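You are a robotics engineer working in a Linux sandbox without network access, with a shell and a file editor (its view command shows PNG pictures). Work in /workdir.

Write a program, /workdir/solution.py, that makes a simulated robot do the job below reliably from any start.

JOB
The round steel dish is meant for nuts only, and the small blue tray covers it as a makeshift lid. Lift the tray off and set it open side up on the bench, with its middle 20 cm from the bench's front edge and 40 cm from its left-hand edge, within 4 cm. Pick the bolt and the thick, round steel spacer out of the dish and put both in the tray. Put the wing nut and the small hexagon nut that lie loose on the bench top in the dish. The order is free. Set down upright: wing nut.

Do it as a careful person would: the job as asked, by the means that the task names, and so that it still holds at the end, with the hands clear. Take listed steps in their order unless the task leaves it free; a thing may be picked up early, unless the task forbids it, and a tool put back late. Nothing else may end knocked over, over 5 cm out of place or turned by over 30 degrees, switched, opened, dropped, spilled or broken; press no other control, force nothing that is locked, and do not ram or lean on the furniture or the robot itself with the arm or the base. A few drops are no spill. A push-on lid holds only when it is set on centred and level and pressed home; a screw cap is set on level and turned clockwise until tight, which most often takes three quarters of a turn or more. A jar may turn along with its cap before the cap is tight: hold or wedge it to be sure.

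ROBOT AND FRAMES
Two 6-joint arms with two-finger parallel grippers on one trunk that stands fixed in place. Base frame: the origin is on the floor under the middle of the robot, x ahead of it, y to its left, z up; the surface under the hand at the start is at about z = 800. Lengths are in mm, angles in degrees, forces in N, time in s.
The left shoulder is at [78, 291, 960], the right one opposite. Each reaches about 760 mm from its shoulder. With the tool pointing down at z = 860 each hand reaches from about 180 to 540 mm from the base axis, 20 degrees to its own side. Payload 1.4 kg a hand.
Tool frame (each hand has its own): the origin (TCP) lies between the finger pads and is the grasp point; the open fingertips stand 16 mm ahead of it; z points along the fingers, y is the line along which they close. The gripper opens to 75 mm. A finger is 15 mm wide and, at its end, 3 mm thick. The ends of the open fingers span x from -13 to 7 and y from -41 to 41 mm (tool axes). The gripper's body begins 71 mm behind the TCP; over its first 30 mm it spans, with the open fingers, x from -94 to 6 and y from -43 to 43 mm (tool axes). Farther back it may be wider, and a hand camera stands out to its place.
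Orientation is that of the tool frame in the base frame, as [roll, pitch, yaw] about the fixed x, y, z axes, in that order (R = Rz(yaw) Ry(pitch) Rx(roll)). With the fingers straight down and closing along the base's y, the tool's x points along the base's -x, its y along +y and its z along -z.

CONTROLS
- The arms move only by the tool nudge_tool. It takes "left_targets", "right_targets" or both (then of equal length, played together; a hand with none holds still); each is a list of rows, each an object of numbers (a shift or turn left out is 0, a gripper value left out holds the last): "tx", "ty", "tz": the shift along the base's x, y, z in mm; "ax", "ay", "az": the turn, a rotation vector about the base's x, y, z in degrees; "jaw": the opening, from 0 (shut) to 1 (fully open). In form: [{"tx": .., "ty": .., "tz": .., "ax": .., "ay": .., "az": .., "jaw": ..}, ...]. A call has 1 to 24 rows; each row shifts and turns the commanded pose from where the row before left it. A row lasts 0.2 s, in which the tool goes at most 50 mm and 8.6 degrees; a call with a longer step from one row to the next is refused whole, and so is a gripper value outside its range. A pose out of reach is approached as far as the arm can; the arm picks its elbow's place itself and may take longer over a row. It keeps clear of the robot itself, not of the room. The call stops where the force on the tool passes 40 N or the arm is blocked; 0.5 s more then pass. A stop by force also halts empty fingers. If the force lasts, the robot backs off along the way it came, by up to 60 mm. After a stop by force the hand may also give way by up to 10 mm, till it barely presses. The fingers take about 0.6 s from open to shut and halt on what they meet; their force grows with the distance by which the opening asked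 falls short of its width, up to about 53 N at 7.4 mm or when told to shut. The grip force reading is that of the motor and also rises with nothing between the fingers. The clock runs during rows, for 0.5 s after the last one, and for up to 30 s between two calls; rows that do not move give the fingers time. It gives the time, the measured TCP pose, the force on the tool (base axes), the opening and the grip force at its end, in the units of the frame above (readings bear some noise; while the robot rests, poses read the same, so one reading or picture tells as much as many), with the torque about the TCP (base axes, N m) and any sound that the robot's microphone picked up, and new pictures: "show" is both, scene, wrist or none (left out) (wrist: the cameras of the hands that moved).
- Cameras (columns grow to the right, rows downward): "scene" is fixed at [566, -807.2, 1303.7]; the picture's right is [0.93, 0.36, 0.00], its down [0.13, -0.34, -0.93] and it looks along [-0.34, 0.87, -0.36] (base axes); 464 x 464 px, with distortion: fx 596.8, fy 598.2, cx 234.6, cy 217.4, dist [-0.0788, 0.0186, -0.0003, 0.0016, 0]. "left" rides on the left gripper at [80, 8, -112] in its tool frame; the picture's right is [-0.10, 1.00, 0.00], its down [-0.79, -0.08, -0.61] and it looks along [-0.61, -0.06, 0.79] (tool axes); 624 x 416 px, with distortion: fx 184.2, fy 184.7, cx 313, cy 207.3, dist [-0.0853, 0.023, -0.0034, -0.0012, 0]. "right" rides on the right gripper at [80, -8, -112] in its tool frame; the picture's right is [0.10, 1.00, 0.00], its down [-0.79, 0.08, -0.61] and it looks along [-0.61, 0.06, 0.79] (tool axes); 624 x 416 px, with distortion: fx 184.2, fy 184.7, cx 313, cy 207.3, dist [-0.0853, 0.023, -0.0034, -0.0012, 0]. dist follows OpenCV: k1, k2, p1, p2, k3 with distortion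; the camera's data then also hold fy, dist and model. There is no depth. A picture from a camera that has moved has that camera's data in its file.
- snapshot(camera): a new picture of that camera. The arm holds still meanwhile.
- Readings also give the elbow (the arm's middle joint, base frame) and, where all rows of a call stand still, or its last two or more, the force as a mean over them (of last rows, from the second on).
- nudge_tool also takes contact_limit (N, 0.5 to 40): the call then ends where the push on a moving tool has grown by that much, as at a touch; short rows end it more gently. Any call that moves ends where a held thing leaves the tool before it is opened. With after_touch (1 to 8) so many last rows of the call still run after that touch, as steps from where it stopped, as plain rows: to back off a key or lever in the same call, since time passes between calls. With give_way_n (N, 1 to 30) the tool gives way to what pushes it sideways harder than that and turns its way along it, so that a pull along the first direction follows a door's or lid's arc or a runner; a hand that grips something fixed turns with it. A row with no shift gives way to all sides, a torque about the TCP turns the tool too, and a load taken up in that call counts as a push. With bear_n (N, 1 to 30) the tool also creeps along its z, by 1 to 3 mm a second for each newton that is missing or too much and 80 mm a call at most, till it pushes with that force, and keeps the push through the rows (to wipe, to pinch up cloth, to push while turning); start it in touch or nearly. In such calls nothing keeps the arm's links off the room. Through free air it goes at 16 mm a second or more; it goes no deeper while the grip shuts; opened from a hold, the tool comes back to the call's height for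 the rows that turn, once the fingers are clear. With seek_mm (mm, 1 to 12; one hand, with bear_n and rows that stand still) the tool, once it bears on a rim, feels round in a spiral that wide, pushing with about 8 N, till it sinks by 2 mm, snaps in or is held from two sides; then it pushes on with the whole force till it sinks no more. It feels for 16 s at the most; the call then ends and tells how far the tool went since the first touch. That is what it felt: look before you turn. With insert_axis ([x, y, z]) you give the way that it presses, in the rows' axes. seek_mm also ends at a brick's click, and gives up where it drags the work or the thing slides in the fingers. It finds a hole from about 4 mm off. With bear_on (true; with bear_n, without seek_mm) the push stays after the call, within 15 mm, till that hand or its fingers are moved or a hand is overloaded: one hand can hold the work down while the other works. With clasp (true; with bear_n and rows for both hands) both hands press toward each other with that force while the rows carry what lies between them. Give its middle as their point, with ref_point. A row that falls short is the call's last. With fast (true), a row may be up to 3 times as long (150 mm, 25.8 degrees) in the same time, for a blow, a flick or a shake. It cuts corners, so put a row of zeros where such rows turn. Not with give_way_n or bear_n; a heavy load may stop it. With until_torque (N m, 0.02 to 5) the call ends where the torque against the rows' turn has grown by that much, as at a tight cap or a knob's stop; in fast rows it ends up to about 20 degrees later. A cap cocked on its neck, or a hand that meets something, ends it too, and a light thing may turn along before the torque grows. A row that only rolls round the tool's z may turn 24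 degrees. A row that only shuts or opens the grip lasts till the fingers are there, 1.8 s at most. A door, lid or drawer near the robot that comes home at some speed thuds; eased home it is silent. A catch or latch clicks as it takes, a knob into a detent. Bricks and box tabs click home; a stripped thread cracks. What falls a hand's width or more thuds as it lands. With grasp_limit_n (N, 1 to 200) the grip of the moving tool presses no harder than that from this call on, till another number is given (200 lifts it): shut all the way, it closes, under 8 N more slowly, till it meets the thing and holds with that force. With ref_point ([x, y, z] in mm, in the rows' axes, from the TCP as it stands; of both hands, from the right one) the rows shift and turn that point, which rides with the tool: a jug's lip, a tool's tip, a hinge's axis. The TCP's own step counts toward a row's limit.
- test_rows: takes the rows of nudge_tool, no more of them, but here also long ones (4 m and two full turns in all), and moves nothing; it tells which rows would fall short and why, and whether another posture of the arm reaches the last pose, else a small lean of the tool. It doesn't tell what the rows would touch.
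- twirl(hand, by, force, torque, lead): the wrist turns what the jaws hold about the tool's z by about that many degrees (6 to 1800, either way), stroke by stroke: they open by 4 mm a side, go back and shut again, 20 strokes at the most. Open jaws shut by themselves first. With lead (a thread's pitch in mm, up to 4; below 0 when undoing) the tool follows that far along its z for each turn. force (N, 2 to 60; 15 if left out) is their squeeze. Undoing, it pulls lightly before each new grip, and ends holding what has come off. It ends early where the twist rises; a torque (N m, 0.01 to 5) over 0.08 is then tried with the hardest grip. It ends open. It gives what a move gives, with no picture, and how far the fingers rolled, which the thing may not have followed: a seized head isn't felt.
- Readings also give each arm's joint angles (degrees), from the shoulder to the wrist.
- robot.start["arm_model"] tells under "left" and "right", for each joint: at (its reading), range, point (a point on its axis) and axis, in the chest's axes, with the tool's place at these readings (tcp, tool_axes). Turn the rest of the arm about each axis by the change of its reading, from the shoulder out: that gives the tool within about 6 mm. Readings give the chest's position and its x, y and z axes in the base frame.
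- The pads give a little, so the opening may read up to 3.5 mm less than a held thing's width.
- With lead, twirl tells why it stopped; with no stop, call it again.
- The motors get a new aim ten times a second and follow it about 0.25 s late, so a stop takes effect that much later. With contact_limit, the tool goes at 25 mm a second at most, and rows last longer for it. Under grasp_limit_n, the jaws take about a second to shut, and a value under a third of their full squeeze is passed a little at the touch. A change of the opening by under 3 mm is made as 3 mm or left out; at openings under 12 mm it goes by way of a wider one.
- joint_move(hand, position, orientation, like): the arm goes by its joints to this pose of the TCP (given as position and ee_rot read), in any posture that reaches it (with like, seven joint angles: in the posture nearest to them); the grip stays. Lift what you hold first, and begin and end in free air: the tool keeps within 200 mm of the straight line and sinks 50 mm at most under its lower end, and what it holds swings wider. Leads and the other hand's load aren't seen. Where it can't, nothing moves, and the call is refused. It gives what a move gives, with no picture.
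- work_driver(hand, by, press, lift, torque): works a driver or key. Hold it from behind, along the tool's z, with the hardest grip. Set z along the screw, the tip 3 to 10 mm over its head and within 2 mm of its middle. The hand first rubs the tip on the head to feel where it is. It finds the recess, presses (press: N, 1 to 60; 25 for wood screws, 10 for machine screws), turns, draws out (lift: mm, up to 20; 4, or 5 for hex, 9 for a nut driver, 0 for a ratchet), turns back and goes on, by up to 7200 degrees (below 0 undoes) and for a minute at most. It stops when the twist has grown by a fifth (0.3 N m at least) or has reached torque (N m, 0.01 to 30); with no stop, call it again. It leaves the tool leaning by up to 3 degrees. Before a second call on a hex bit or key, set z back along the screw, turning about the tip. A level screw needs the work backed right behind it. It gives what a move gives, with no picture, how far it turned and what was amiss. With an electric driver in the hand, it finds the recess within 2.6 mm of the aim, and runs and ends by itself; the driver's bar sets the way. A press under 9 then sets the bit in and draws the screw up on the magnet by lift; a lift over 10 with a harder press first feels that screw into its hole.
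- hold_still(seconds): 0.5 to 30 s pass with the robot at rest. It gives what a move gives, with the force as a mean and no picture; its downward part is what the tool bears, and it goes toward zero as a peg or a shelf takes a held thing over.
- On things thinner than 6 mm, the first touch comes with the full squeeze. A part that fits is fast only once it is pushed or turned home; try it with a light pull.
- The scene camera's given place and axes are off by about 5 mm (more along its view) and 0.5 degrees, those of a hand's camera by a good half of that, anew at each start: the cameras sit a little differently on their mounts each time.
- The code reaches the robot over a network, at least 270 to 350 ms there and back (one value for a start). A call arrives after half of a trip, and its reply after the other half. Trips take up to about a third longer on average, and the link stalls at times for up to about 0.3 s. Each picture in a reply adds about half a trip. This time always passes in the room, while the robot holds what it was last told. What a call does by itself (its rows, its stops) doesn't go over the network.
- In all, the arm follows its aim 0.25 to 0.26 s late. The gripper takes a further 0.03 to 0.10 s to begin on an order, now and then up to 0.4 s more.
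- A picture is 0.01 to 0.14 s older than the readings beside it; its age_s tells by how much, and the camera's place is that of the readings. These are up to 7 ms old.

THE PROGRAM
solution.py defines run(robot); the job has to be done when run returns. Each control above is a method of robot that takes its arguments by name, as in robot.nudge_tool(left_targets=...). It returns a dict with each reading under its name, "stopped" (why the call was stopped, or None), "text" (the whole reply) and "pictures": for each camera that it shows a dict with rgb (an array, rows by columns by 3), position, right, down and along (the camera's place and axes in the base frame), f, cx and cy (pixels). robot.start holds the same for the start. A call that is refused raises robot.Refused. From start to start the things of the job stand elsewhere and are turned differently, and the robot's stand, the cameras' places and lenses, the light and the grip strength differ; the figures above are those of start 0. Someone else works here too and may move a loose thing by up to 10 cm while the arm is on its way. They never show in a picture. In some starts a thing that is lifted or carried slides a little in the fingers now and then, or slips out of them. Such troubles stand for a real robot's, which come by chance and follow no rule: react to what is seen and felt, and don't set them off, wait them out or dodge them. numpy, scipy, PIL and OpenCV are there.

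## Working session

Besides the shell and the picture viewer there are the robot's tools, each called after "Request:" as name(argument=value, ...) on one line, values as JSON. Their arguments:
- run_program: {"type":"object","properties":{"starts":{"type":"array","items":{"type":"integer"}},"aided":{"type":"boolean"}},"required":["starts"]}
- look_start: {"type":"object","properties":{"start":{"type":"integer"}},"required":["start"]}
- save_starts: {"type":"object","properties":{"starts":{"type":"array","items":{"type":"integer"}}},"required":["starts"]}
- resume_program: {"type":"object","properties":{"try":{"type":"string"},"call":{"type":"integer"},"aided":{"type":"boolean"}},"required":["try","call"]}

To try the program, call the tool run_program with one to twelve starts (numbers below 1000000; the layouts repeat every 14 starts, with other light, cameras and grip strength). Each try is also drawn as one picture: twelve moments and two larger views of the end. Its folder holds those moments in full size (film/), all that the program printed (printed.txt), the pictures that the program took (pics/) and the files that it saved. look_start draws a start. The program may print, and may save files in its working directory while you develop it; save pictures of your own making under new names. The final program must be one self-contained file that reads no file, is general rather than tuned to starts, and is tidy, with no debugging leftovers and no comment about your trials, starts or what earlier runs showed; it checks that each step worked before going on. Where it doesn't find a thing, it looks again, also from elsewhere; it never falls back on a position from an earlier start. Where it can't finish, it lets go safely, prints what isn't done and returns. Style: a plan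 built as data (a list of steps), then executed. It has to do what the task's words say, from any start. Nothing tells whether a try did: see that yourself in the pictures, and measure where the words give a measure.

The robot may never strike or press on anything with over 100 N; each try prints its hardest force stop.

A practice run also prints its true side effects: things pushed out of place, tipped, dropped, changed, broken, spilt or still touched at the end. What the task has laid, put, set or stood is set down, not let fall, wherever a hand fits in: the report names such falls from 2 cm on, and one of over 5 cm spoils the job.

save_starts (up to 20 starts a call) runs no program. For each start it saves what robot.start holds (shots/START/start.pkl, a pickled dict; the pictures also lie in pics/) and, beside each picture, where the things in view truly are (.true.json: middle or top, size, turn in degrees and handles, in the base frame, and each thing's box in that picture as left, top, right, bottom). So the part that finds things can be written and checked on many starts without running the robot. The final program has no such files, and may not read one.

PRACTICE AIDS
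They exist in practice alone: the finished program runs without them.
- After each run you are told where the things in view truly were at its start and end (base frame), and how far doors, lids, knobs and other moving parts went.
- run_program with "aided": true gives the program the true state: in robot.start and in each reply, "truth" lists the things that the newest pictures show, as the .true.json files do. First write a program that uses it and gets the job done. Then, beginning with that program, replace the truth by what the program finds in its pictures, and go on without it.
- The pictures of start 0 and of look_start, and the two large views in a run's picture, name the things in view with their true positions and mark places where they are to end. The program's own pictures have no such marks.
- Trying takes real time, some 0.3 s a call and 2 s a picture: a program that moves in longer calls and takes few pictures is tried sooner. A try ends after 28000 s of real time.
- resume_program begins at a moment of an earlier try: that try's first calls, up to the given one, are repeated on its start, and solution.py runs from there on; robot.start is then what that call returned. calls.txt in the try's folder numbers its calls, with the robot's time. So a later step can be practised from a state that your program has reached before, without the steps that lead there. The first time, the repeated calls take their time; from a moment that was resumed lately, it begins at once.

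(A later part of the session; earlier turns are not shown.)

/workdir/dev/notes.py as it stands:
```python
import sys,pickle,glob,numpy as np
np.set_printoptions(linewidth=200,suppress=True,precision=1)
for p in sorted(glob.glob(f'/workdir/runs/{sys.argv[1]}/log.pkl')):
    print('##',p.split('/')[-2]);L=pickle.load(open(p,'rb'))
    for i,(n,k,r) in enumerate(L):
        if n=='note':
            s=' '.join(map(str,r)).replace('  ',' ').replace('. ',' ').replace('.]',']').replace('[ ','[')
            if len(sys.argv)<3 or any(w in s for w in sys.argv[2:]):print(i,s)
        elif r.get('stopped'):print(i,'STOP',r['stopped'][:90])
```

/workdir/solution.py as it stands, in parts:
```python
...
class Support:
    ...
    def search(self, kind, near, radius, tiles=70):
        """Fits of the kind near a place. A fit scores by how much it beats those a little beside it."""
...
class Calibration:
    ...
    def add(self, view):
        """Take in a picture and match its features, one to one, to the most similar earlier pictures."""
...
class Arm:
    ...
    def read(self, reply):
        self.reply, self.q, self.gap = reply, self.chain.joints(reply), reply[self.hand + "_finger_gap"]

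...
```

```bash
cd /workdir/dev; export OMP_NUM_THREADS=1 OPENBLAS_NUM_THREADS=1; python3 notes.py '025_*' NOT FAIL STOP | cut -c1-150; python3 notes.py 025_start134 spacer | cut -c1-150;  cat stats.py | head -30; python3 stats.py '025_*' | tail -30
```

```text
## 025_start127
## 025_start128
## 025_start129
## 025_start130
## 025_start131
150 spot wing nut n1 r18 NOT near [432 165 800] 0.2s
151 spot wing nut n1 r130 NOT near [432 165 800] 0.7s
156 spot tray n2 r18 NOT near [439 -142 800] 0.0s
## 025_start132
## 025_start133
111 spot hexagon nut n1 r18 NOT near [387 165 800] 0.1s
112 spot hexagon nut n1 r130 NOT near [387 165 800] 0.3s
117 spot tray n2 r18 NOT near [484 -139 800] 0.0s
## 025_start134
107 STOP stopped in row 15 (right hand): the held thing left the tool; the commanded pose is now th
## 025_start135
## 025_start136
## 025_start137
## 025_start138
68 spot bolt n2 r130 NOT near [512 67 800] 4.4s
## 025_start134
67 spot spacer n2 r130 0.99 k0 [520 -10 814] 0 err [0.3 1.3 0 ] 0 tilt 0 1.0s
97 spot spacer n1 r18 0.75 k0 [520 -11 814] 0 err [-0.3 1.6 0 ] 0 tilt 0 0.4s
106 pick spacer right [60 25 0] k0 [0 0 2] open 42 gap 20.4 cost 18
107 STOP stopped in row 15 (right hand): the held thing left the tool; the commanded pose is now th
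116 spot spacer n2 r170 1.36 k0 [427 -175 804] 0 err [0.9 -0 -0.5] 0 tilt 0 1.9s
119 spot spacer n1 r18 0.86 k0 [428 -175 804] 0 err [1.5 0.4 -0.5] 0 tilt 0 0.4s
128 pick spacer right [0 5 0] k0 [0 0 2] open 35 gap 20.2 cost 15
132 down spacer [40 5 0] k0 [439 -173 804] gap 20.2 cost 11
138 spot spacer n1 r18 0.72 k0 [439 -176 804] 0 err [-0.6 -0.5 -0.5] 0 tilt 0 0.5s
192 spot spacer n2 r18 1.07 k0 [438 -177 804] 0 err [-0.1 -0.7 -0.5] 0 tilt 0 0.7s
import sys,pickle,glob,re,numpy as np
np.set_printoptions(linewidth=200,suppress=True,precision=2)
S={};P={}
for pat in sys.argv[1:]:
  for p in sorted(glob.glob(f'/workdir/runs/{pat}/log.pkl')):
    run=p.split('/')[-2]
    for i,(n,k,r) in enumerate(pickle.load(open(p,'rb'))):
        if n!='note':continue
        if r[0]=='pick':P.setdefault(r[1],[]).append((r[-2],float(r[-1][5:]),run));continue
        m=re.match(r'spot (.*) n(\d+) r(\d+) ([\d.]+) k\d \[(.*?)\] (\S+)(?: err \[(.*?)\] (\S+))?',r[0])
        if m:S.setdefault((m[1],min(int(m[2]),3),round(float(m[5].split()[2]))),[]).append((float(m[4]),np.hypot(*map(float,m[7].split()[:2])) if m[7] else 0,abs(float(m[8] or 0)),run[9:]+':%d'%i))
for k,v in sorted(S.items()):
    a=np.array([x[:3] for x in v]);print(k,len(v),'score',np.percentile(a[:,0],[0,10,50]),v[a[:,0].argmin()][3],'err',np.percentile(a[:,1],[50,90,100]),v[a[:,1].argmax()][3],'yaw',a[:,2].max())
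for k,v in P.items():print(k,'gap',min(x[0] for x in v),max(x[0] for x in v),'cost',max(v,key=lambda x:x[1])[1:])
('bolt', 1, 804) 12 score [0.85 0.87 1.02] 128:90 err [2.91 4.09 6.2 ] 133:87 yaw 3.0
('bolt', 1, 814) 13 score [0.65 0.69 0.93] 132:75 err [1.7  2.16 2.53] 136:70 yaw 3.0
('bolt', 2, 804) 12 score [0.99 1.01 1.11] 131:186 err [3.61 5.25 5.41] 130:156 yaw 4.0
('bolt', 2, 814) 12 score [0.77 0.82 1.07] 127:67 err [1.66 2.43 2.94] 127:67 yaw 3.0
('dish', 1, 800) 24 score [0.92 1.   1.15] 138:144 err [1.59 3.6  4.2 ] 133:131 yaw 0.0
('dish', 2, 800) 28 score [0.83 1.21 1.33] 134:115 err [1.54 2.62 3.98] 133:118 yaw 0.0
('hexagon nut', 1, 800) 13 score [0.71 0.75 0.99] 138:132 err [1.26 2.28 2.6 ] 133:122 yaw 9.0
('hexagon nut', 1, 814) 12 score [0.69 0.9  1.1 ] 130:128 err [1.62 2.88 6.02] 130:128 yaw 4.0
('hexagon nut', 2, 800) 1 score [0.98 0.98 0.98] 133:119 err [2.66 2.66 2.66] 133:119 yaw 2.0
('hexagon nut', 2, 814) 12 score [0.93 0.96 1.15] 127:165 err [1.48 3.13 3.81] 130:163 yaw 5.0
('hexagon nut', 3, 800) 12 score [1.   1.19 1.29] 130:43 err [0.64 1.38 2.24] 138:43 yaw 6.0
('spacer', 1, 804) 13 score [0.72 0.82 0.97] 134:138 err [1.56 4.11 4.41] 133:107 yaw 0.0
('spacer', 1, 814) 12 score [0.75 0.8  1.04] 134:97 err [1.33 1.78 3.53] 132:99 yaw 0.0
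('spacer', 2, 804) 13 score [0.89 0.97 1.07] 127:159 err [1.96 4.18 4.4 ] 130:157 yaw 0.0
('spacer', 2, 814) 12 score [0.73 0.89 1.04] 127:68 err [1.37 2.09 2.14] 138:76 yaw 0.0
('tray', 1, 800) 36 score [0.8  0.85 1.02] 132:65 err [1.25 3.04 4.48] 132:111 yaw 1.0
('tray', 1, 842) 12 score [0.69 1.05 1.19] 130:46 err [1.71 2.37 3.61] 138:46 yaw 0.0
('tray', 2, 800) 14 score [0.8  0.86 1.08] 132:166 err [2.3  3.66 4.01] 130:155 yaw 1.0
('tray', 3, 842) 12 score [0.69 1.05 1.19] 130:41 err [2.17 3.17 3.22] 136:41 yaw 1.0
('wing nut', 1, 800) 12 score [0.87 0.87 1.04] 130:131 err [1.01 2.33 2.64] 130:131 yaw 4.0
('wing nut', 1, 814) 12 score [0.81 0.82 1.01] 130:150 err [2.08 2.61 2.98] 134:185 yaw 2.0
('wing nut', 2, 800) 1 score [1.01 1.01 1.01] 131:158 err [1.3 1.3 1.3] 131:158 yaw 0.0
('wing nut', 2, 814) 12 score [0.9  0.92 1.17] 127:166 err [1.42 2.51 3.01] 130:164 yaw 2.0
('wing nut', 3, 800) 12 score [0.98 1.03 1.22] 138:42 err [0.59 1.33 1.86] 134:42 yaw 2.0
tray gap 1.7 2.1 cost (23.0, '025_start134')
bolt gap 8.1 8.6 cost (22.0, '025_start131')
spacer gap 20.1 20.8 cost (20.0, '025_start131')
hexagon nut gap 15.2 15.4 cost (20.0, '025_start138')
wing nut gap 11.4 11.8 cost (15.0, '025_start131')
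```

```bash
cd /workdir; cat src/*.py > solution.py; python3 - <<'EOF'
import ast,re,collections
src=open('solution.py').read();t=ast.parse(src)
names=collections.Counter(re.findall(r'[A-Za-z_][A-Za-z_0-9]*',src))
defs=set()
for n in ast.walk(t):
    if isinstance(n,(ast.FunctionDef,ast.ClassDef)):defs.add(n.name)
    elif isinstance(n,ast.Name) and isinstance(n.ctx,ast.Store):defs.add(n.id)
    elif isinstance(n,ast.Attribute) and isinstance(n.ctx,ast.Store):defs.add(n.attr)
    elif isinstance(n,ast.alias):defs.add(n.asname or n.name)
    elif isinstance(n,ast.arg):defs.add(n.arg)
print('used once:',[d for d in defs if names[d]<2])
for f in ast.walk(t):
    if isinstance(f,ast.FunctionDef):
        loads={n.id for n in ast.walk(f) if isinstance(n,ast.Name) and isinstance(n.ctx,ast.Load)}
        stores={n.id for n in ast.walk(f) if isinstance(n,ast.Name) and isinstance(n.ctx,ast.Store)}|{a.arg for a in f.args.args}
        if stores-loads-{'_','self'}:print(f.name,stores-loads-{'_','self'})
print(len(src.splitlines()),'lines; longest',max(map(len,src.splitlines())))
print([l.strip() for l in src.splitlines() if re.search(r'truth|open\(|pickle|TODO|debug|trial|start \d|print\(',l)])
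EOF
sed -n 108,148p src/b_view.py; grep -n "#" solution.py | cut -c1-170 | grep -v "\-\-\-\-" | sed 's/.*#/#/' | head -70
```

```text
used once: ['__str__', 'run']
1615 lines; longest 130
['def footprint(self):', 'and (kind.walls is not None or self.includes(thing.footprint()).all())]', 'print(f"Moving {step}: {trouble}")', 'print(f"Moving {step}: {trouble}")', 'print(f"Stopped: {trouble}")', 'print("Not done: " + "; ".join(undone) if undone else "All done.")']

    def features(self):
        """Rays to the picture's features and their looks, in a projection that keeps shapes as the camera turns."""
        middle, scale = np.array([420, 340]), 640

        def rays_at(cells):
            flat = (cells - middle) / scale
            square = (flat ** 2).sum(-1, keepdims=True)
            return np.concatenate([2 * flat, 1 - square], -1) / (1 + square)

        pixels = np.float32(self.image_of(rays_at(np.dstack(np.meshgrid(*map(np.arange, 2 * middle))))))
        image = cv2.remap(np.uint8(self.rgb.mean(2)), pixels, None, cv2.INTER_CUBIC, borderMode=cv2.BORDER_REPLICATE)
        points, marks = cv2.SIFT_create(1800, contrastThreshold=0.008).detectAndCompute(image, sample(self.free, pixels))
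        marks = np.reshape(marks if points else [], (-1, 128))
        return rays_at(np.reshape([point.pt for point in points], (-1, 2)) - 0.25), np.sqrt(marks / marks.sum(1, keepdims=True))

    def across(self, points, outward, tangent):
        """Pixels of points on an edge, and the edge's outward normals in the picture."""
        pixels = self.pixels(points)
        normals = unit(self.pixels(points + 0.5 * tangent) - pixels + 1e-9)[..., ::-1] * [1, -1]
        flip = ((self.pixels(points + 0.5 * outward) - pixels) * normals).sum(-1, keepdims=True) < 0
        return pixels, np.where(flip, -normals, normals)


def overhead(views, images, xs, ys, z):
    """The images laid onto the level plane at z, with NaN where a view shows nothing."""
    points = grid(xs, ys, [z])
    layers = []
    for view, image in zip(views, images):
        pixels = view.pixels(points)
        layers.append(np.where(view.sees(pixels), sample(image, pixels), np.nan).reshape(len(xs), len(ys)))
    return np.array(layers)


def middle_layer(layers):
    """The median over the layers that show a place."""
    count = np.isfinite(layers).sum(0)[None]
    ordered = np.sort(layers, 0)
    return (np.take_along_axis(ordered, (count - 1) // 2, 0) + np.take_along_axis(ordered, count // 2, 0))[0] / 2


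# the fingertips stand this far ahead of the TCP
# how far ahead and how high the robot's own stand reaches
# about where a hand's camera sits in the tool frame
# The errors of the readings, with their expected values and spreads.
# kept from the joints' ends
# A finger's outline in the tool frame: z, x of its slanted front edge, and its thickness.
# this picture's own small turn and shift
# between the fingertips' lowest corners
# of the hand
# a turn that leaves it looking the same
# the score of a good fit
# of the hand that takes it
# how high above the bench its foot may be, outside a container
# of a container
# the edge of its floor
# where things may lie in it
# the mix of red, green and blue in which it stands out
# of a tipped thing: how it lies once it is turned back
# how it got from there: by this turn about its axis
# and then by this turn about y
# turns back about y that are enough to get it there
# Each thing's ways of lying, the proper one first.
# each point's error, in pixels
# by how many pixels the whole outline may seem too wide or too narrow
# play in the joints: degrees, mm
# about the bench top's thickness
# its front left corner
# by picture and landmark
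# each joint's trail through friction
# what is carried clears the dish's rim at this height
# the empty hand clears everything on the bench at this height
# the part of the fingers that takes things
# Ways to open for a thing: wider than it by so much, off its middle by so much, and at what cost.
# to let a thing go, the fingers open by this much
# wanted around the thing and the hand
# lying across the arm's reach, it can be taken with either lean
# from the bench's front edge and from its left-hand edge
# Stances: reach, degrees inward, height, the camera's turn outward and the lean.
# the last look at a thing is taken from this far above the grasp
# of both hands
# the soft arm is sent this far beyond a surface, to be sure of reaching it
# the scores that end a search, that find a thing anew and that confirm it
# the one over the bench
# the grasp by which it holds a thing
# the names of things that were handled or lost
# a thing that falls into its place has not been set down theregrep: warning: stray \ before -
grep: warning: stray \ before -
grep: warning: stray \ before -
```

Request:
run_program(starts=[200,201,202,203,204,205,206,207,208,209])

```text
start 200: the program ran to its end; ended at 324 s after 136 calls; force stops 0; side effects: none; picture: runs/026_start200/film.png
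truly, at the start (base frame, mm): fuse tray middle [373.0, 20.0, 850.0], turned -90.0 degrees; workbench top top [450.0, -40.0, 800.0], turned -90.0 degrees; bolt middle [373.0, 40.0, 823.0], turned -90.0 degrees; fuse tray top [373.0, 20.0, 845.0], turned -90.0 degrees; wing nut middle [227.0, 156.0, 810.0], turned -154.0 degrees; nut dish top [373.0, 20.0, 814.0], turned -90.0 degrees; nut middle [255.0, 200.0, 804.0], turned -24.0 degrees; steel parts dish middle [373.0, 20.0, 821.0], turned -90.0 degrees; insulating tape middle [473.0, 190.0, 809.0], turned -90.0 degrees; flat screwdriver middle [538.0, 10.0, 815.0], turned -94.0 degrees; cross screwdriver middle [593.0, 0.0, 815.0], turned -82.0 degrees; sponge middle [500.0, -350.0, 816.0]; fourth spare breaker switch middle [653.0, 420.0, 1102.0], turned to -0.0 degrees (shut 0.0, open 76.0)
truly, at the end (base frame, mm): fuse tray middle [387.0, -141.0, 808.0], turned -89.0 degrees; workbench top top [450.0, -40.0, 800.0], turned -90.0 degrees; bolt middle [389.0, -159.0, 813.0], turned -89.0 degrees; fuse tray top [387.0, -141.0, 803.0], turned -89.0 degrees; steel spacer middle [389.0, -110.0, 811.0], turned -99.0 degrees; wing nut middle [374.0, 44.0, 824.0], turned -144.0 degrees; nut dish top [373.0, 20.0, 814.0], turned -90.0 degrees; nut middle [352.0, 19.0, 818.0], turned -21.0 degrees; sponge middle [500.0, -350.0, 816.0]; mains lead plug middle [533.0, -450.0, 825.0], turned -90.0 degrees; insulating tape middle [473.0, 190.0, 809.0], turned -90.0 degrees; bench socket knob middle [570.0, -525.0, 832.0], turned to 45.0 degrees (shut -45.0, open 45.0); fuse test button middle [698.0, -500.0, 876.0], slid to -0.0 (shut 0.0, open 4.0); heater dial middle [704.0, -340.0, 878.0], turned to 0.0 degrees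 (shut 0.0, open 270.0); mains lead connector middle [478.0, -756.0, 810.0], turned 0.0 degrees; steel parts dish middle [373.0, 20.0, 821.0], turned -90.0 degrees
truly, parts that move: fourth spare breaker switch turns from 0 (shut) to 76 (open) degrees: -0 at the start, -0 to -0 on the way, -0 at the end; third spare breaker switch turns from 0 (shut) to 76 (open) degrees: -0 at the start, -0 to -0 on the way, -0 at the end; second spare breaker switch turns from 0 (shut) to 76 (open) degrees: -0 at the start, -0 to -0 on the way, -0 at the end; bench socket knob turns from -45 (shut) to 45 (open) degrees: 45 at the start, 45 to 45 on the way, 45 at the end; fuse test button slides from 0 (shut) to 4 (open) mm: -0 at the start, -0 to -0 on the way, -0 at the end; top left parts cabinet drawer slides from 0 (shut) to 125 (open) mm: 0 at the start, 0 to 0 on the way, 0 at the end; fan start button slides from 0 (shut) to 4 (open) mm: -0 at the start, -0 to -0 on the way, -0 at the end; fan stop button slides from 0 (shut) to 4 (open) mm: -0 at the start, -0 to -0 on the way, -0 at the end
All done.

start 201: the program ran to its end; ended at 330 s after 143 calls; force stops 0; side effects: none; picture: runs/026_start201/film.png
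truly, at the start (base frame, mm): fuse tray middle [512.0, 20.0, 850.0], turned -90.0 degrees; workbench top top [500.0, -40.0, 800.0], turned -90.0 degrees; bolt middle [512.0, 40.0, 823.0], turned -90.0 degrees; fuse tray top [512.0, 20.0, 845.0], turned -90.0 degrees; wing nut middle [432.0, 167.0, 810.0], turned -31.0 degrees; nut dish top [512.0, 20.0, 814.0], turned -90.0 degrees; nut middle [493.0, 187.0, 804.0], turned -149.0 degrees; steel parts dish middle [512.0, 20.0, 821.0], turned -90.0 degrees; sponge middle [550.0, -350.0, 816.0]; insulating tape middle [612.0, 190.0, 809.0], turned -90.0 degrees; flat screwdriver middle [677.0, 10.0, 815.0], turned -94.0 degrees
truly, at the end (base frame, mm): fuse tray middle [441.0, -140.0, 808.0], turned -90.0 degrees; workbench top top [500.0, -40.0, 800.0], turned -90.0 degrees; bolt middle [439.0, -122.0, 813.0], turned -69.0 degrees; fuse tray top [441.0, -140.0, 803.0], turned -90.0 degrees; steel spacer middle [440.0, -171.0, 811.0], turned -59.0 degrees; wing nut middle [520.0, 42.0, 824.0], turned -30.0 degrees; nut dish top [512.0, 20.0, 814.0], turned -90.0 degrees; nut middle [480.0, 30.0, 818.0], turned -162.0 degrees; sponge middle [550.0, -350.0, 816.0]; mains lead plug middle [583.0, -450.0, 825.0], turned -90.0 degrees; bench socket knob middle [620.0, -525.0, 832.0], turned to 45.0 degrees (shut -45.0, open 45.0); spare breaker middle [719.0, 420.0, 1065.0], turned -90.0 degrees; insulating tape middle [612.0, 190.0, 809.0], turned -90.0 degrees; mains lead connector middle [528.0, -756.0, 810.0], turned 0.0 degrees
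truly, parts that move: fourth spare breaker switch turns from 0 (shut) to 76 (open) degrees: -0 at the start, -0 to -0 on the way, -0 at the end; third spare breaker switch turns from 0 (shut) to 76 (open) degrees: -0 at the start, -0 to -0 on the way, -0 at the end; second spare breaker switch turns from 0 (shut) to 76 (open) degrees: -0 at the start, -0 to -0 on the way, -0 at the end; bench socket knob turns from -45 (shut) to 45 (open) degrees: 45 at the start, 45 to 45 on the way, 45 at the end; fan start button slides from 0 (shut) to 4 (open) mm: -0 at the start, -0 to -0 on the way, -0 at the end; fan stop button slides from 0 (shut) to 4 (open) mm: -0 at the start, -0 to -0 on the way, -0 at the end; heater dial turns from 0 (shut) to 270 (open) degrees: 0 at the start, 0 to 0 on the way, 0 at the end
All done.

start 202: the program ran to its end; ended at 306 s after 132 calls; force stops 0; side effects: none; picture: runs/026_start202/film.png
truly, at the start (base frame, mm): fuse tray middle [371.0, 70.0, 850.0], turned -90.0 degrees; workbench top top [450.0, 10.0, 800.0], turned -90.0 degrees; fuse tray top [371.0, 70.0, 845.0], turned -90.0 degrees; wing nut middle [262.0, 103.0, 810.0], turned -23.0 degrees; nut dish top [371.0, 70.0, 814.0], turned -90.0 degrees; nut middle [473.0, 125.0, 804.0], turned 106.0 degrees; steel parts dish middle [371.0, 70.0, 821.0], turned -90.0 degrees; insulating tape middle [471.0, 240.0, 809.0], turned -90.0 degrees; flat screwdriver middle [536.0, 60.0, 815.0], turned -94.0 degrees; cross screwdriver middle [591.0, 50.0, 815.0], turned -82.0 degrees; sponge middle [500.0, -300.0, 816.0]; mains lead plug middle [533.0, -400.0, 825.0], turned -90.0 degrees
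truly, at the end (base frame, mm): fuse tray middle [400.0, -92.0, 808.0], turned -130.0 degrees; workbench top top [450.0, 10.0, 800.0], turned -90.0 degrees; bolt middle [411.0, -77.0, 813.0], turned -161.0 degrees; fuse tray top [400.0, -92.0, 803.0], turned -130.0 degrees; steel spacer middle [383.0, -120.0, 811.0], turned -60.0 degrees; wing nut middle [369.0, 46.0, 824.0], turned -23.0 degrees; nut dish top [371.0, 70.0, 814.0], turned -90.0 degrees; nut middle [348.0, 69.0, 818.0], turned 105.0 degrees; mains lead plug middle [533.0, -400.0, 825.0], turned -90.0 degrees; sponge middle [500.0, -300.0, 816.0]; insulating tape middle [471.0, 240.0, 809.0], turned -90.0 degrees; bench socket knob middle [570.0, -475.0, 832.0], turned to 45.0 degrees (shut -45.0, open 45.0); mains lead connector middle [478.0, -706.0, 810.0], turned 0.0 degrees; steel parts dish middle [371.0, 70.0, 821.0], turned -90.0 degrees; fuse test button middle [698.0, -450.0, 876.0], slid to -0.0 (shut 0.0, open 4.0); heater dial middle [704.0, -290.0, 878.0], turned to 0.0 degrees (shut 0.0, open 270.0)
truly, parts that move: third spare breaker switch turns from 0 (shut) to 76 (open) degrees: -0 at the start, -0 to -0 on the way, -0 at the end; second spare breaker switch turns from 0 (shut) to 76 (open) degrees: -0 at the start, -0 to -0 on the way, -0 at the end; bench socket knob turns from -45 (shut) to 45 (open) degrees: 45 at the start, 45 to 45 on the way, 45 at the end; fuse test button slides from 0 (shut) to 4 (open) mm: -0 at the start, -0 to -0 on the way, -0 at the end; heater dial turns from 0 (shut) to 270 (open) degrees: 0 at the start, 0 to 0 on the way, 0 at the end; fan start button slides from 0 (shut) to 4 (open) mm: -0 at the start, -0 to -0 on the way, -0 at the end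; top middle parts cabinet drawer slides from 0 (shut) to 125 (open) mm: 0 at the start, 0 to 0 on the way, 0 at the end; bottom middle parts cabinet drawer slides from 0 (shut) to 125 (open) mm: 0 at the start, 0 to 0 on the way, 0 at the end
All done.

start 203: the program ran to its end; ended at 308 s after 132 calls; force stops 0; side effects: none; picture: runs/026_start203/film.png
truly, at the start (base frame, mm): fuse tray middle [403.0, 20.0, 850.0], turned -90.0 degrees; workbench top top [550.0, -40.0, 800.0], turned -90.0 degrees; bolt middle [403.0, 40.0, 823.0], turned -90.0 degrees; fuse tray top [403.0, 20.0, 845.0], turned -90.0 degrees; steel spacer middle [403.0, -10.0, 821.0], turned -90.0 degrees; wing nut middle [418.0, 199.0, 810.0], turned 177.0 degrees; nut dish top [403.0, 20.0, 814.0], turned -90.0 degrees; nut middle [387.0, 166.0, 804.0], turned -84.0 degrees; steel parts dish middle [403.0, 20.0, 821.0], turned -90.0 degrees; insulating tape middle [503.0, 190.0, 809.0], turned -90.0 degrees; flat screwdriver middle [568.0, 10.0, 815.0], turned -94.0 degrees; cross screwdriver middle [623.0, 0.0, 815.0], turned -82.0 degrees
truly, at the end (base frame, mm): fuse tray middle [488.0, -141.0, 808.0], turned -90.0 degrees; workbench top top [550.0, -40.0, 800.0], turned -90.0 degrees; bolt middle [492.0, -157.0, 813.0], turned -90.0 degrees; fuse tray top [488.0, -141.0, 803.0], turned -90.0 degrees; steel spacer middle [489.0, -105.0, 811.0], turned -98.0 degrees; wing nut middle [404.0, 44.0, 824.0], turned 177.0 degrees; nut dish top [403.0, 20.0, 814.0], turned -90.0 degrees; nut middle [379.0, 20.0, 818.0], turned -83.0 degrees; sponge middle [600.0, -350.0, 816.0]; insulating tape middle [503.0, 190.0, 809.0], turned -90.0 degrees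; mains lead plug middle [633.0, -450.0, 825.0], turned -90.0 degrees; bench socket knob middle [670.0, -525.0, 832.0], turned to 45.0 degrees (shut -45.0, open 45.0); steel parts dish middle [403.0, 20.0, 821.0], turned -90.0 degrees
truly, parts that move: bench socket knob turns from -45 (shut) to 45 (open) degrees: 45 at the start, 45 to 45 on the way, 45 at the end; fan start button slides from 0 (shut) to 4 (open) mm: -0 at the start, -0 to -0 on the way, -0 at the end; fan stop button slides from 0 (shut) to 4 (open) mm: -0 at the start, -0 to -0 on the way, -0 at the end
All done.

start 204: the program ran to its end; ended at 325 s after 140 calls; force stops 0; side effects: none; picture: runs/026_start204/film.png
truly, at the start (base frame, mm): fuse tray middle [519.0, 20.0, 850.0], turned -90.0 degrees; workbench top top [500.0, -40.0, 800.0], turned -90.0 degrees; bolt middle [519.0, 40.0, 823.0], turned -90.0 degrees; fuse tray top [519.0, 20.0, 845.0], turned -90.0 degrees; wing nut middle [377.0, 76.0, 810.0], turned 73.0 degrees; nut dish top [519.0, 20.0, 814.0], turned -90.0 degrees; nut middle [433.0, 211.0, 804.0], turned 78.0 degrees; steel parts dish middle [519.0, 20.0, 821.0], turned -90.0 degrees; insulating tape middle [619.0, 190.0, 809.0], turned -90.0 degrees; sponge middle [550.0, -350.0, 816.0]; flat screwdriver middle [684.0, 10.0, 815.0], turned -94.0 degrees
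truly, at the end (base frame, mm): fuse tray middle [437.0, -145.0, 808.0], turned -90.0 degrees; workbench top top [500.0, -40.0, 800.0], turned -90.0 degrees; bolt middle [445.0, -124.0, 813.0], turned -78.0 degrees; fuse tray top [437.0, -145.0, 803.0], turned -90.0 degrees; steel spacer middle [432.0, -168.0, 811.0], turned -139.0 degrees; wing nut middle [498.0, 5.0, 824.0], turned 73.0 degrees; nut dish top [519.0, 20.0, 814.0], turned -90.0 degrees; nut middle [497.0, 38.0, 818.0], turned 81.0 degrees; sponge middle [550.0, -350.0, 816.0]; mains lead plug middle [583.0, -450.0, 825.0], turned -90.0 degrees; bench socket knob middle [620.0, -525.0, 832.0], turned to 45.0 degrees (shut -45.0, open 45.0); fourth spare breaker switch middle [703.0, 420.0, 1102.0], turned to -0.0 degrees (shut 0.0, open 76.0); third spare breaker switch middle [703.0, 480.0, 1102.0], turned to -0.0 degrees (shut 0.0, open 76.0); spare breaker middle [719.0, 420.0, 1065.0], turned -90.0 degrees; spare breaker middle [719.0, 480.0, 1065.0], turned -90.0 degrees; insulating tape middle [619.0, 190.0, 809.0], turned -90.0 degrees
truly, parts that move: fourth spare breaker switch turns from 0 (shut) to 76 (open) degrees: -0 at the start, -0 to -0 on the way, -0 at the end; third spare breaker switch turns from 0 (shut) to 76 (open) degrees: -0 at the start, -0 to -0 on the way, -0 at the end; second spare breaker switch turns from 0 (shut) to 76 (open) degrees: -0 at the start, -0 to -0 on the way, -0 at the end; bench socket knob turns from -45 (shut) to 45 (open) degrees: 45 at the start, 45 to 45 on the way, 45 at the end; fan start button slides from 0 (shut) to 4 (open) mm: -0 at the start, -0 to -0 on the way, -0 at the end; fan stop button slides from 0 (shut) to 4 (open) mm: -0 at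 the start, -0 to -0 on the way, -0 at the end; heater dial turns from 0 (shut) to 270 (open) degrees: 0 at the start, 0 to 0 on the way, 0 at the end; bottom middle parts cabinet drawer slides from 0 (shut) to 125 (open) mm: 0 at the start, 0 to 0 on the way, 0 at the end
All done.

start 205: the program ran to its end; ended at 326 s after 140 calls; force stops 0; side effects: none; picture: runs/026_start205/film.png
truly, at the start (base frame, mm): fuse tray middle [460.0, 5.0, 850.0], turned -90.0 degrees; workbench top top [500.0, -90.0, 800.0], turned -90.0 degrees; fuse tray top [460.0, 5.0, 845.0], turned -90.0 degrees; steel spacer middle [460.0, -25.0, 821.0], turned -90.0 degrees; wing nut middle [294.0, 110.0, 810.0], turned -82.0 degrees; nut middle [505.0, 112.0, 804.0], turned -112.0 degrees; steel parts dish middle [460.0, 5.0, 821.0], turned -90.0 degrees; insulating tape middle [560.0, 175.0, 809.0], turned -90.0 degrees; sponge middle [550.0, -400.0, 816.0]; flat screwdriver middle [625.0, -5.0, 815.0], turned -94.0 degrees
truly, at the end (base frame, mm): fuse tray middle [435.0, -190.0, 808.0], turned -90.0 degrees; workbench top top [500.0, -90.0, 800.0], turned -90.0 degrees; bolt middle [438.0, -207.0, 813.0], turned -89.0 degrees; fuse tray top [435.0, -190.0, 803.0], turned -90.0 degrees; steel spacer middle [437.0, -154.0, 811.0], turned -100.0 degrees; wing nut middle [461.0, 28.0, 824.0], turned -132.0 degrees; nut dish top [460.0, 5.0, 814.0], turned -90.0 degrees; nut middle [439.0, 6.0, 818.0], turned -116.0 degrees; sponge middle [550.0, -400.0, 816.0]; mains lead plug middle [583.0, -500.0, 825.0], turned -90.0 degrees; bench socket knob middle [620.0, -575.0, 832.0], turned to 45.0 degrees (shut -45.0, open 45.0); insulating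 tape middle [560.0, 175.0, 809.0], turned -90.0 degrees
truly, parts that move: third spare breaker switch turns from 0 (shut) to 76 (open) degrees: -0 at the start, -0 to -0 on the way, -0 at the end; fourth spare breaker switch turns from 0 (shut) to 76 (open) degrees: -0 at the start, -0 to -0 on the way, -0 at the end; second spare breaker switch turns from 0 (shut) to 76 (open) degrees: -0 at the start, -0 to -0 on the way, -0 at the end; bench socket knob turns from -45 (shut) to 45 (open) degrees: 45 at the start, 45 to 45 on the way, 45 at the end; first spare breaker switch turns from 0 (shut) to 76 (open) degrees: -0 at the start, -0 to -0 on the way, -0 at the end; fan start button slides from 0 (shut) to 4 (open) mm: -0 at the start, -0 to -0 on the way, -0 at the end; fan stop button slides from 0 (shut) to 4 (open) mm: -0 at the start, -0 to -0 on the way, -0 at the end; heater dial turns from 0 (shut) to 270 (open) degrees: 0 at the start, 0 to 0 on the way, 0 at the end
All done.

start 206: the program ran to its end; ended at 318 s after 137 calls; force stops 0; side effects: none; picture: runs/026_start206/film.png
truly, at the start (base frame, mm): fuse tray middle [456.0, 20.0, 850.0], turned -90.0 degrees; workbench top top [600.0, -40.0, 800.0], turned -90.0 degrees; bolt middle [456.0, 40.0, 823.0], turned -90.0 degrees; fuse tray top [456.0, 20.0, 845.0], turned -90.0 degrees; steel spacer middle [456.0, -10.0, 821.0], turned -90.0 degrees; wing nut middle [380.0, 177.0, 810.0], turned 180.0 degrees; nut middle [472.0, 168.0, 804.0], turned -47.0 degrees; steel parts dish middle [456.0, 20.0, 821.0], turned -90.0 degrees; insulating tape middle [556.0, 190.0, 809.0], turned -90.0 degrees; flat screwdriver middle [621.0, 10.0, 815.0], turned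 -94.0 degrees
truly, at the end (base frame, mm): fuse tray middle [535.0, -142.0, 808.0], turned -91.0 degrees; workbench top top [600.0, -40.0, 800.0], turned -90.0 degrees; bolt middle [537.0, -161.0, 813.0], turned -90.0 degrees; fuse tray top [535.0, -142.0, 803.0], turned -91.0 degrees; steel spacer middle [539.0, -112.0, 811.0], turned -107.0 degrees; wing nut middle [463.0, 43.0, 824.0], turned -131.0 degrees; nut dish top [456.0, 20.0, 814.0], turned -90.0 degrees; nut middle [434.0, 34.0, 818.0], turned -75.0 degrees; insulating tape middle [556.0, 190.0, 809.0], turned -90.0 degrees; mains lead plug middle [683.0, -450.0, 825.0], turned -90.0 degrees; steel parts dish middle [456.0, 20.0, 821.0], turned -90.0 degrees
truly, parts that move: fan start button slides from 0 (shut) to 4 (open) mm: -0 at the start, -0 to -0 on the way, -0 at the end; fan stop button slides from 0 (shut) to 4 (open) mm: -0 at the start, -0 to -0 on the way, -0 at the end; heater dial turns from 0 (shut) to 270 (open) degrees: 0 at the start, 0 to 0 on the way, 0 at the end
All done.

start 207: the program ran to its end; ended at 299 s after 133 calls; force stops 0; side effects: none; picture: runs/026_start207/film.png
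truly, at the start (base frame, mm): fuse tray middle [476.0, 20.0, 850.0], turned -90.0 degrees; workbench top top [450.0, -40.0, 800.0], turned -90.0 degrees; bolt middle [476.0, 40.0, 823.0], turned -90.0 degrees; fuse tray top [476.0, 20.0, 845.0], turned -90.0 degrees; steel spacer middle [476.0, -10.0, 821.0], turned -90.0 degrees; wing nut middle [324.0, 199.0, 810.0], turned 86.0 degrees; nut middle [404.0, 199.0, 804.0], turned -117.0 degrees; steel parts dish middle [476.0, 20.0, 821.0], turned -90.0 degrees; insulating tape middle [576.0, 190.0, 809.0], turned -90.0 degrees; sponge middle [500.0, -350.0, 816.0]; flat screwdriver middle [641.0, 10.0, 815.0], turned -94.0 degrees
truly, at the end (base frame, mm): fuse tray middle [390.0, -140.0, 808.0], turned -90.0 degrees; workbench top top [450.0, -40.0, 800.0], turned -90.0 degrees; bolt middle [388.0, -158.0, 813.0], turned -89.0 degrees; fuse tray top [390.0, -140.0, 803.0], turned -90.0 degrees; steel spacer middle [389.0, -109.0, 811.0], turned -90.0 degrees; wing nut middle [468.0, 46.0, 824.0], turned 74.0 degrees; nut dish top [476.0, 20.0, 814.0], turned -90.0 degrees; nut middle [453.0, 22.0, 818.0], turned -57.0 degrees; sponge middle [500.0, -350.0, 816.0]; mains lead plug middle [533.0, -450.0, 825.0], turned -90.0 degrees; bench socket knob middle [570.0, -525.0, 832.0], turned to 45.0 degrees (shut -45.0, open 45.0); spare breaker middle [668.0, 420.0, 1065.0], turned -90.0 degrees; insulating tape middle [576.0, 190.0, 809.0], turned -90.0 degrees; fuse test button middle [698.0, -500.0, 876.0], slid to -0.0 (shut 0.0, open 4.0); heater dial middle [704.0, -340.0, 878.0], turned to 0.0 degrees (shut 0.0, open 270.0); mains lead connector middle [478.0, -756.0, 810.0], turned 0.0 degrees
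truly, parts that move: third spare breaker switch turns from 0 (shut) to 76 (open) degrees: -0 at the start, -0 to -0 on the way, -0 at the end; second spare breaker switch turns from 0 (shut) to 76 (open) degrees: -0 at the start, -0 to -0 on the way, -0 at the end; first spare breaker switch turns from 0 (shut) to 76 (open) degrees: -0 at the start, -0 to -0 on the way, -0 at the end; bench socket knob turns from -45 (shut) to 45 (open) degrees: 45 at the start, 45 to 45 on the way, 45 at the end; fuse test button slides from 0 (shut) to 4 (open) mm: -0 at the start, -0 to -0 on the way, -0 at the end; heater dial turns from 0 (shut) to 270 (open) degrees: 0 at the start, 0 to 0 on the way, 0 at the end; fourth spare breaker switch turns from 0 (shut) to 76 (open) degrees: -0 at the start, -0 to -0 on the way, -0 at the end; fan start button slides from 0 (shut) to 4 (open) mm: -0 at the start, -0 to -0 on the way, -0 at the end
All done.

start 208: the program ran to its end; ended at 324 s after 147 calls; force stops 0; side effects: none; picture: runs/026_start208/film.png
truly, at the start (base frame, mm): fuse tray middle [512.0, 70.0, 850.0], turned -90.0 degrees; workbench top top [450.0, 10.0, 800.0], turned -90.0 degrees; fuse tray top [512.0, 70.0, 845.0], turned -90.0 degrees; steel spacer middle [512.0, 40.0, 821.0], turned -90.0 degrees; wing nut middle [418.0, 249.0, 810.0], turned 147.0 degrees; nut middle [562.0, 178.0, 804.0], turned -114.0 degrees; steel parts dish middle [512.0, 70.0, 821.0], turned -90.0 degrees; insulating tape middle [612.0, 240.0, 809.0], turned -90.0 degrees; sponge middle [500.0, -300.0, 816.0]; fourth spare breaker switch middle [653.0, 470.0, 1102.0], turned to -0.0 degrees (shut 0.0, open 76.0); spare breaker middle [669.0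, 470.0, 1065.0], turned -90.0 degrees; flat screwdriver middle [677.0, 60.0, 815.0], turned -94.0 degrees
truly, at the end (base frame, mm): fuse tray middle [392.0, -89.0, 808.0], turned -120.0 degrees; workbench top top [450.0, 10.0, 800.0], turned -90.0 degrees; bolt middle [403.0, -72.0, 813.0], turned -100.0 degrees; fuse tray top [392.0, -89.0, 803.0], turned -120.0 degrees; steel spacer middle [376.0, -105.0, 811.0], turned -29.0 degrees; wing nut middle [504.0, 92.0, 824.0], turned 63.0 degrees; nut dish top [512.0, 70.0, 814.0], turned -90.0 degrees; nut middle [489.0, 69.0, 818.0], turned -113.0 degrees; mains lead plug middle [533.0, -400.0, 825.0], turned -90.0 degrees; sponge middle [500.0, -300.0, 816.0]; bench socket knob middle [570.0, -475.0, 832.0], turned to 45.0 degrees (shut -45.0, open 45.0); fourth spare breaker switch middle [653.0, 470.0, 1102.0], turned to -0.0 degrees (shut 0.0, open 76.0); spare breaker middle [669.0, 470.0, 1065.0], turned -90.0 degrees; spare breaker middle [669.0, 530.0, 1065.0], turned -90.0 degrees; insulating tape middle [612.0, 240.0, 809.0], turned -90.0 degrees; spare breaker middle [669.0, 590.0, 1065.0], turned -90.0 degrees
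truly, parts that move: fourth spare breaker switch turns from 0 (shut) to 76 (open) degrees: -0 at the start, -0 to -0 on the way, -0 at the end; third spare breaker switch turns from 0 (shut) to 76 (open) degrees: -0 at the start, -0 to -0 on the way, -0 at the end; second spare breaker switch turns from 0 (shut) to 76 (open) degrees: -0 at the start, -0 to -0 on the way, -0 at the end; first spare breaker switch turns from 0 (shut) to 76 (open) degrees: -0 at the start, -0 to -0 on the way, -0 at the end; bench socket knob turns from -45 (shut) to 45 (open) degrees: 45 at the start, 45 to 45 on the way, 45 at the end; fuse test button slides from 0 (shut) to 4 (open) mm: -0 at the start, -0 to -0 on the way, -0 at the end; heater dial turns from 0 (shut) to 270 (open) degrees: 0 at the start, 0 to 0 on the way, 0 at the end; fan start button slides from 0 (shut) to 4 (open) mm: -0 at the start, -0 to -0 on the way, -0 at the end
All done.

start 209: the program ran to its end; ended at 317 s after 141 calls; force stops 0; side effects: none; picture: runs/026_start209/film.png
truly, at the start (base frame, mm): fuse tray middle [553.0, 70.0, 850.0], turned -90.0 degrees; workbench top top [550.0, 10.0, 800.0], turned -90.0 degrees; bolt middle [553.0, 90.0, 823.0], turned -90.0 degrees; fuse tray top [553.0, 70.0, 845.0], turned -90.0 degrees; wing nut middle [536.0, 170.0, 810.0], turned -163.0 degrees; nut dish top [553.0, 70.0, 814.0], turned -90.0 degrees; nut middle [517.0, 212.0, 804.0], turned -57.0 degrees; steel parts dish middle [553.0, 70.0, 821.0], turned -90.0 degrees; insulating tape middle [653.0, 240.0, 809.0], turned -90.0 degrees; sponge middle [600.0, -300.0, 816.0]
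truly, at the end (base frame, mm): fuse tray middle [492.0, -93.0, 808.0], turned -80.0 degrees; workbench top top [550.0, 10.0, 800.0], turned -90.0 degrees; bolt middle [482.0, -74.0, 813.0], turned -87.0 degrees; fuse tray top [492.0, -93.0, 803.0], turned -80.0 degrees; steel spacer middle [497.0, -120.0, 811.0], turned -152.0 degrees; wing nut middle [547.0, 93.0, 824.0], turned -154.0 degrees; nut dish top [553.0, 70.0, 814.0], turned -90.0 degrees; nut middle [521.0, 76.0, 818.0], turned -60.0 degrees; sponge middle [600.0, -300.0, 816.0]; mains lead plug middle [633.0, -400.0, 825.0], turned -90.0 degrees; bench socket knob middle [670.0, -475.0, 832.0], turned to 45.0 degrees (shut -45.0, open 45.0); insulating tape middle [653.0, 240.0, 809.0], turned -90.0 degrees; mains lead connector middle [578.0, -706.0, 810.0], turned 0.0 degrees
truly, parts that move: bench socket knob turns from -45 (shut) to 45 (open) degrees: 45 at the start, 45 to 45 on the way, 45 at the end; fan start button slides from 0 (shut) to 4 (open) mm: -0 at the start, -0 to -0 on the way, -0 at the end; fan stop button slides from 0 (shut) to 4 (open) mm: -0 at the start, -0 to -0 on the way, -0 at the end; heater dial turns from 0 (shut) to 270 (open) degrees: 0 at the start, 0 to 0 on the way, 0 at the end
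All done.
```

View /workdir/runs/026_start202/film.png

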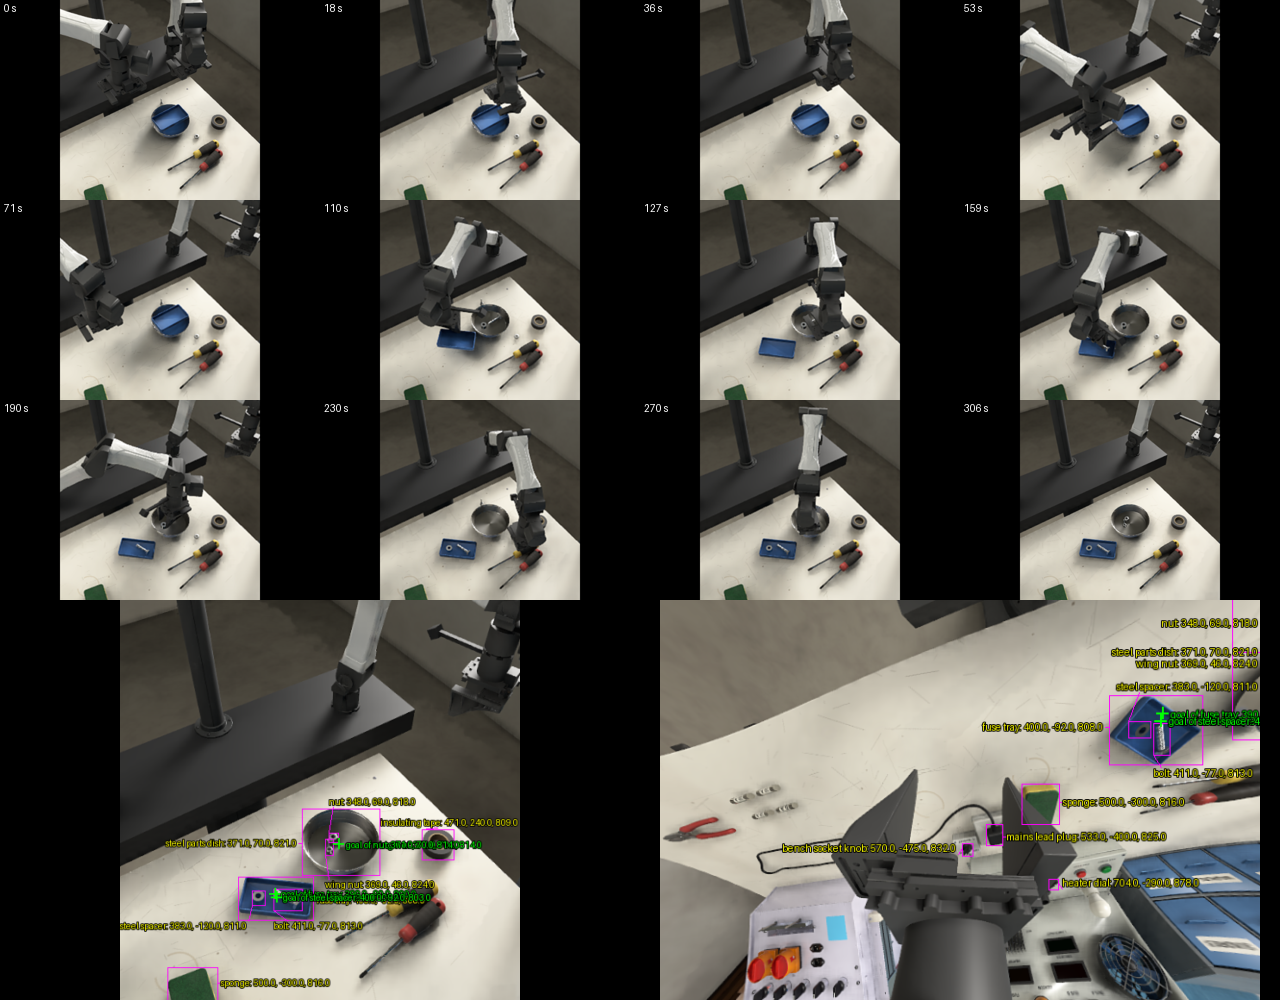

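```bash
cd /workdir; cp solution.py old/solution_final_v6.py; python3 - <<'EOF'
import cv2,glob,numpy as np
ims=[]
for d in sorted(glob.glob('runs/026_*')):
    im=cv2.imread(sorted(glob.glob(d+'/film/*.png'))[-1])[90:400,120:520].copy();cv2.putText(im,d[9:],(5,18),0,.6,(0,255,255),2);ims.append(im)
cv2.imwrite('view/sheet.png',np.vstack([np.hstack(ims[:5]),np.hstack(ims[5:])]))
EOF
```

```text
(no output)
```

View /workdir/view/sheet.png

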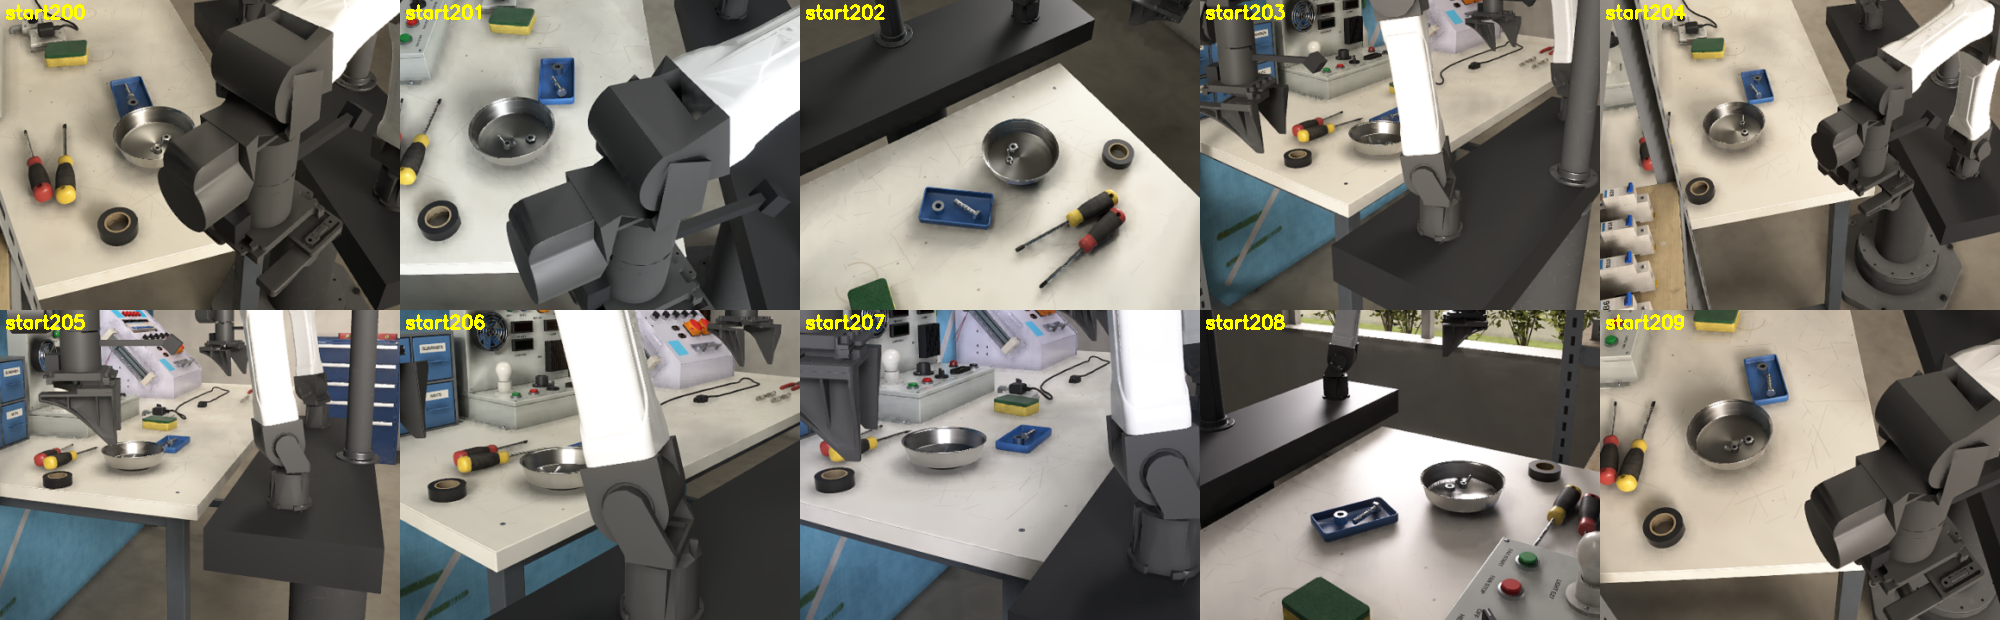

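```bash
cd /workdir && cmp solution.py old/solution_final_v6.py && echo same && wc -l solution.py && python -c "import ast;ast.parse(open('solution.py').read());print('parses')" && grep -nE "open\(|truth|pickle|np\.save|imwrite|\.load\(" solution.py; ls; ls -d */ | head -50
```

```text
same
1615 solution.py
parses
1193:    cost = room.strain(chain, rot, tcp, np.r_[hand_points(gap), hold.load()], CARRY_Z - spots[:, 2], goal.clearance)
1523:        points = np.r_[hand_points(self.held.gap), self.held.load()]
__pycache__
dev
old
pics
runs
shots
solution.py
src
start0
tools_list.py
view
__pycache__/
dev/
old/
pics/
runs/
shots/
src/
start0/
view/
```

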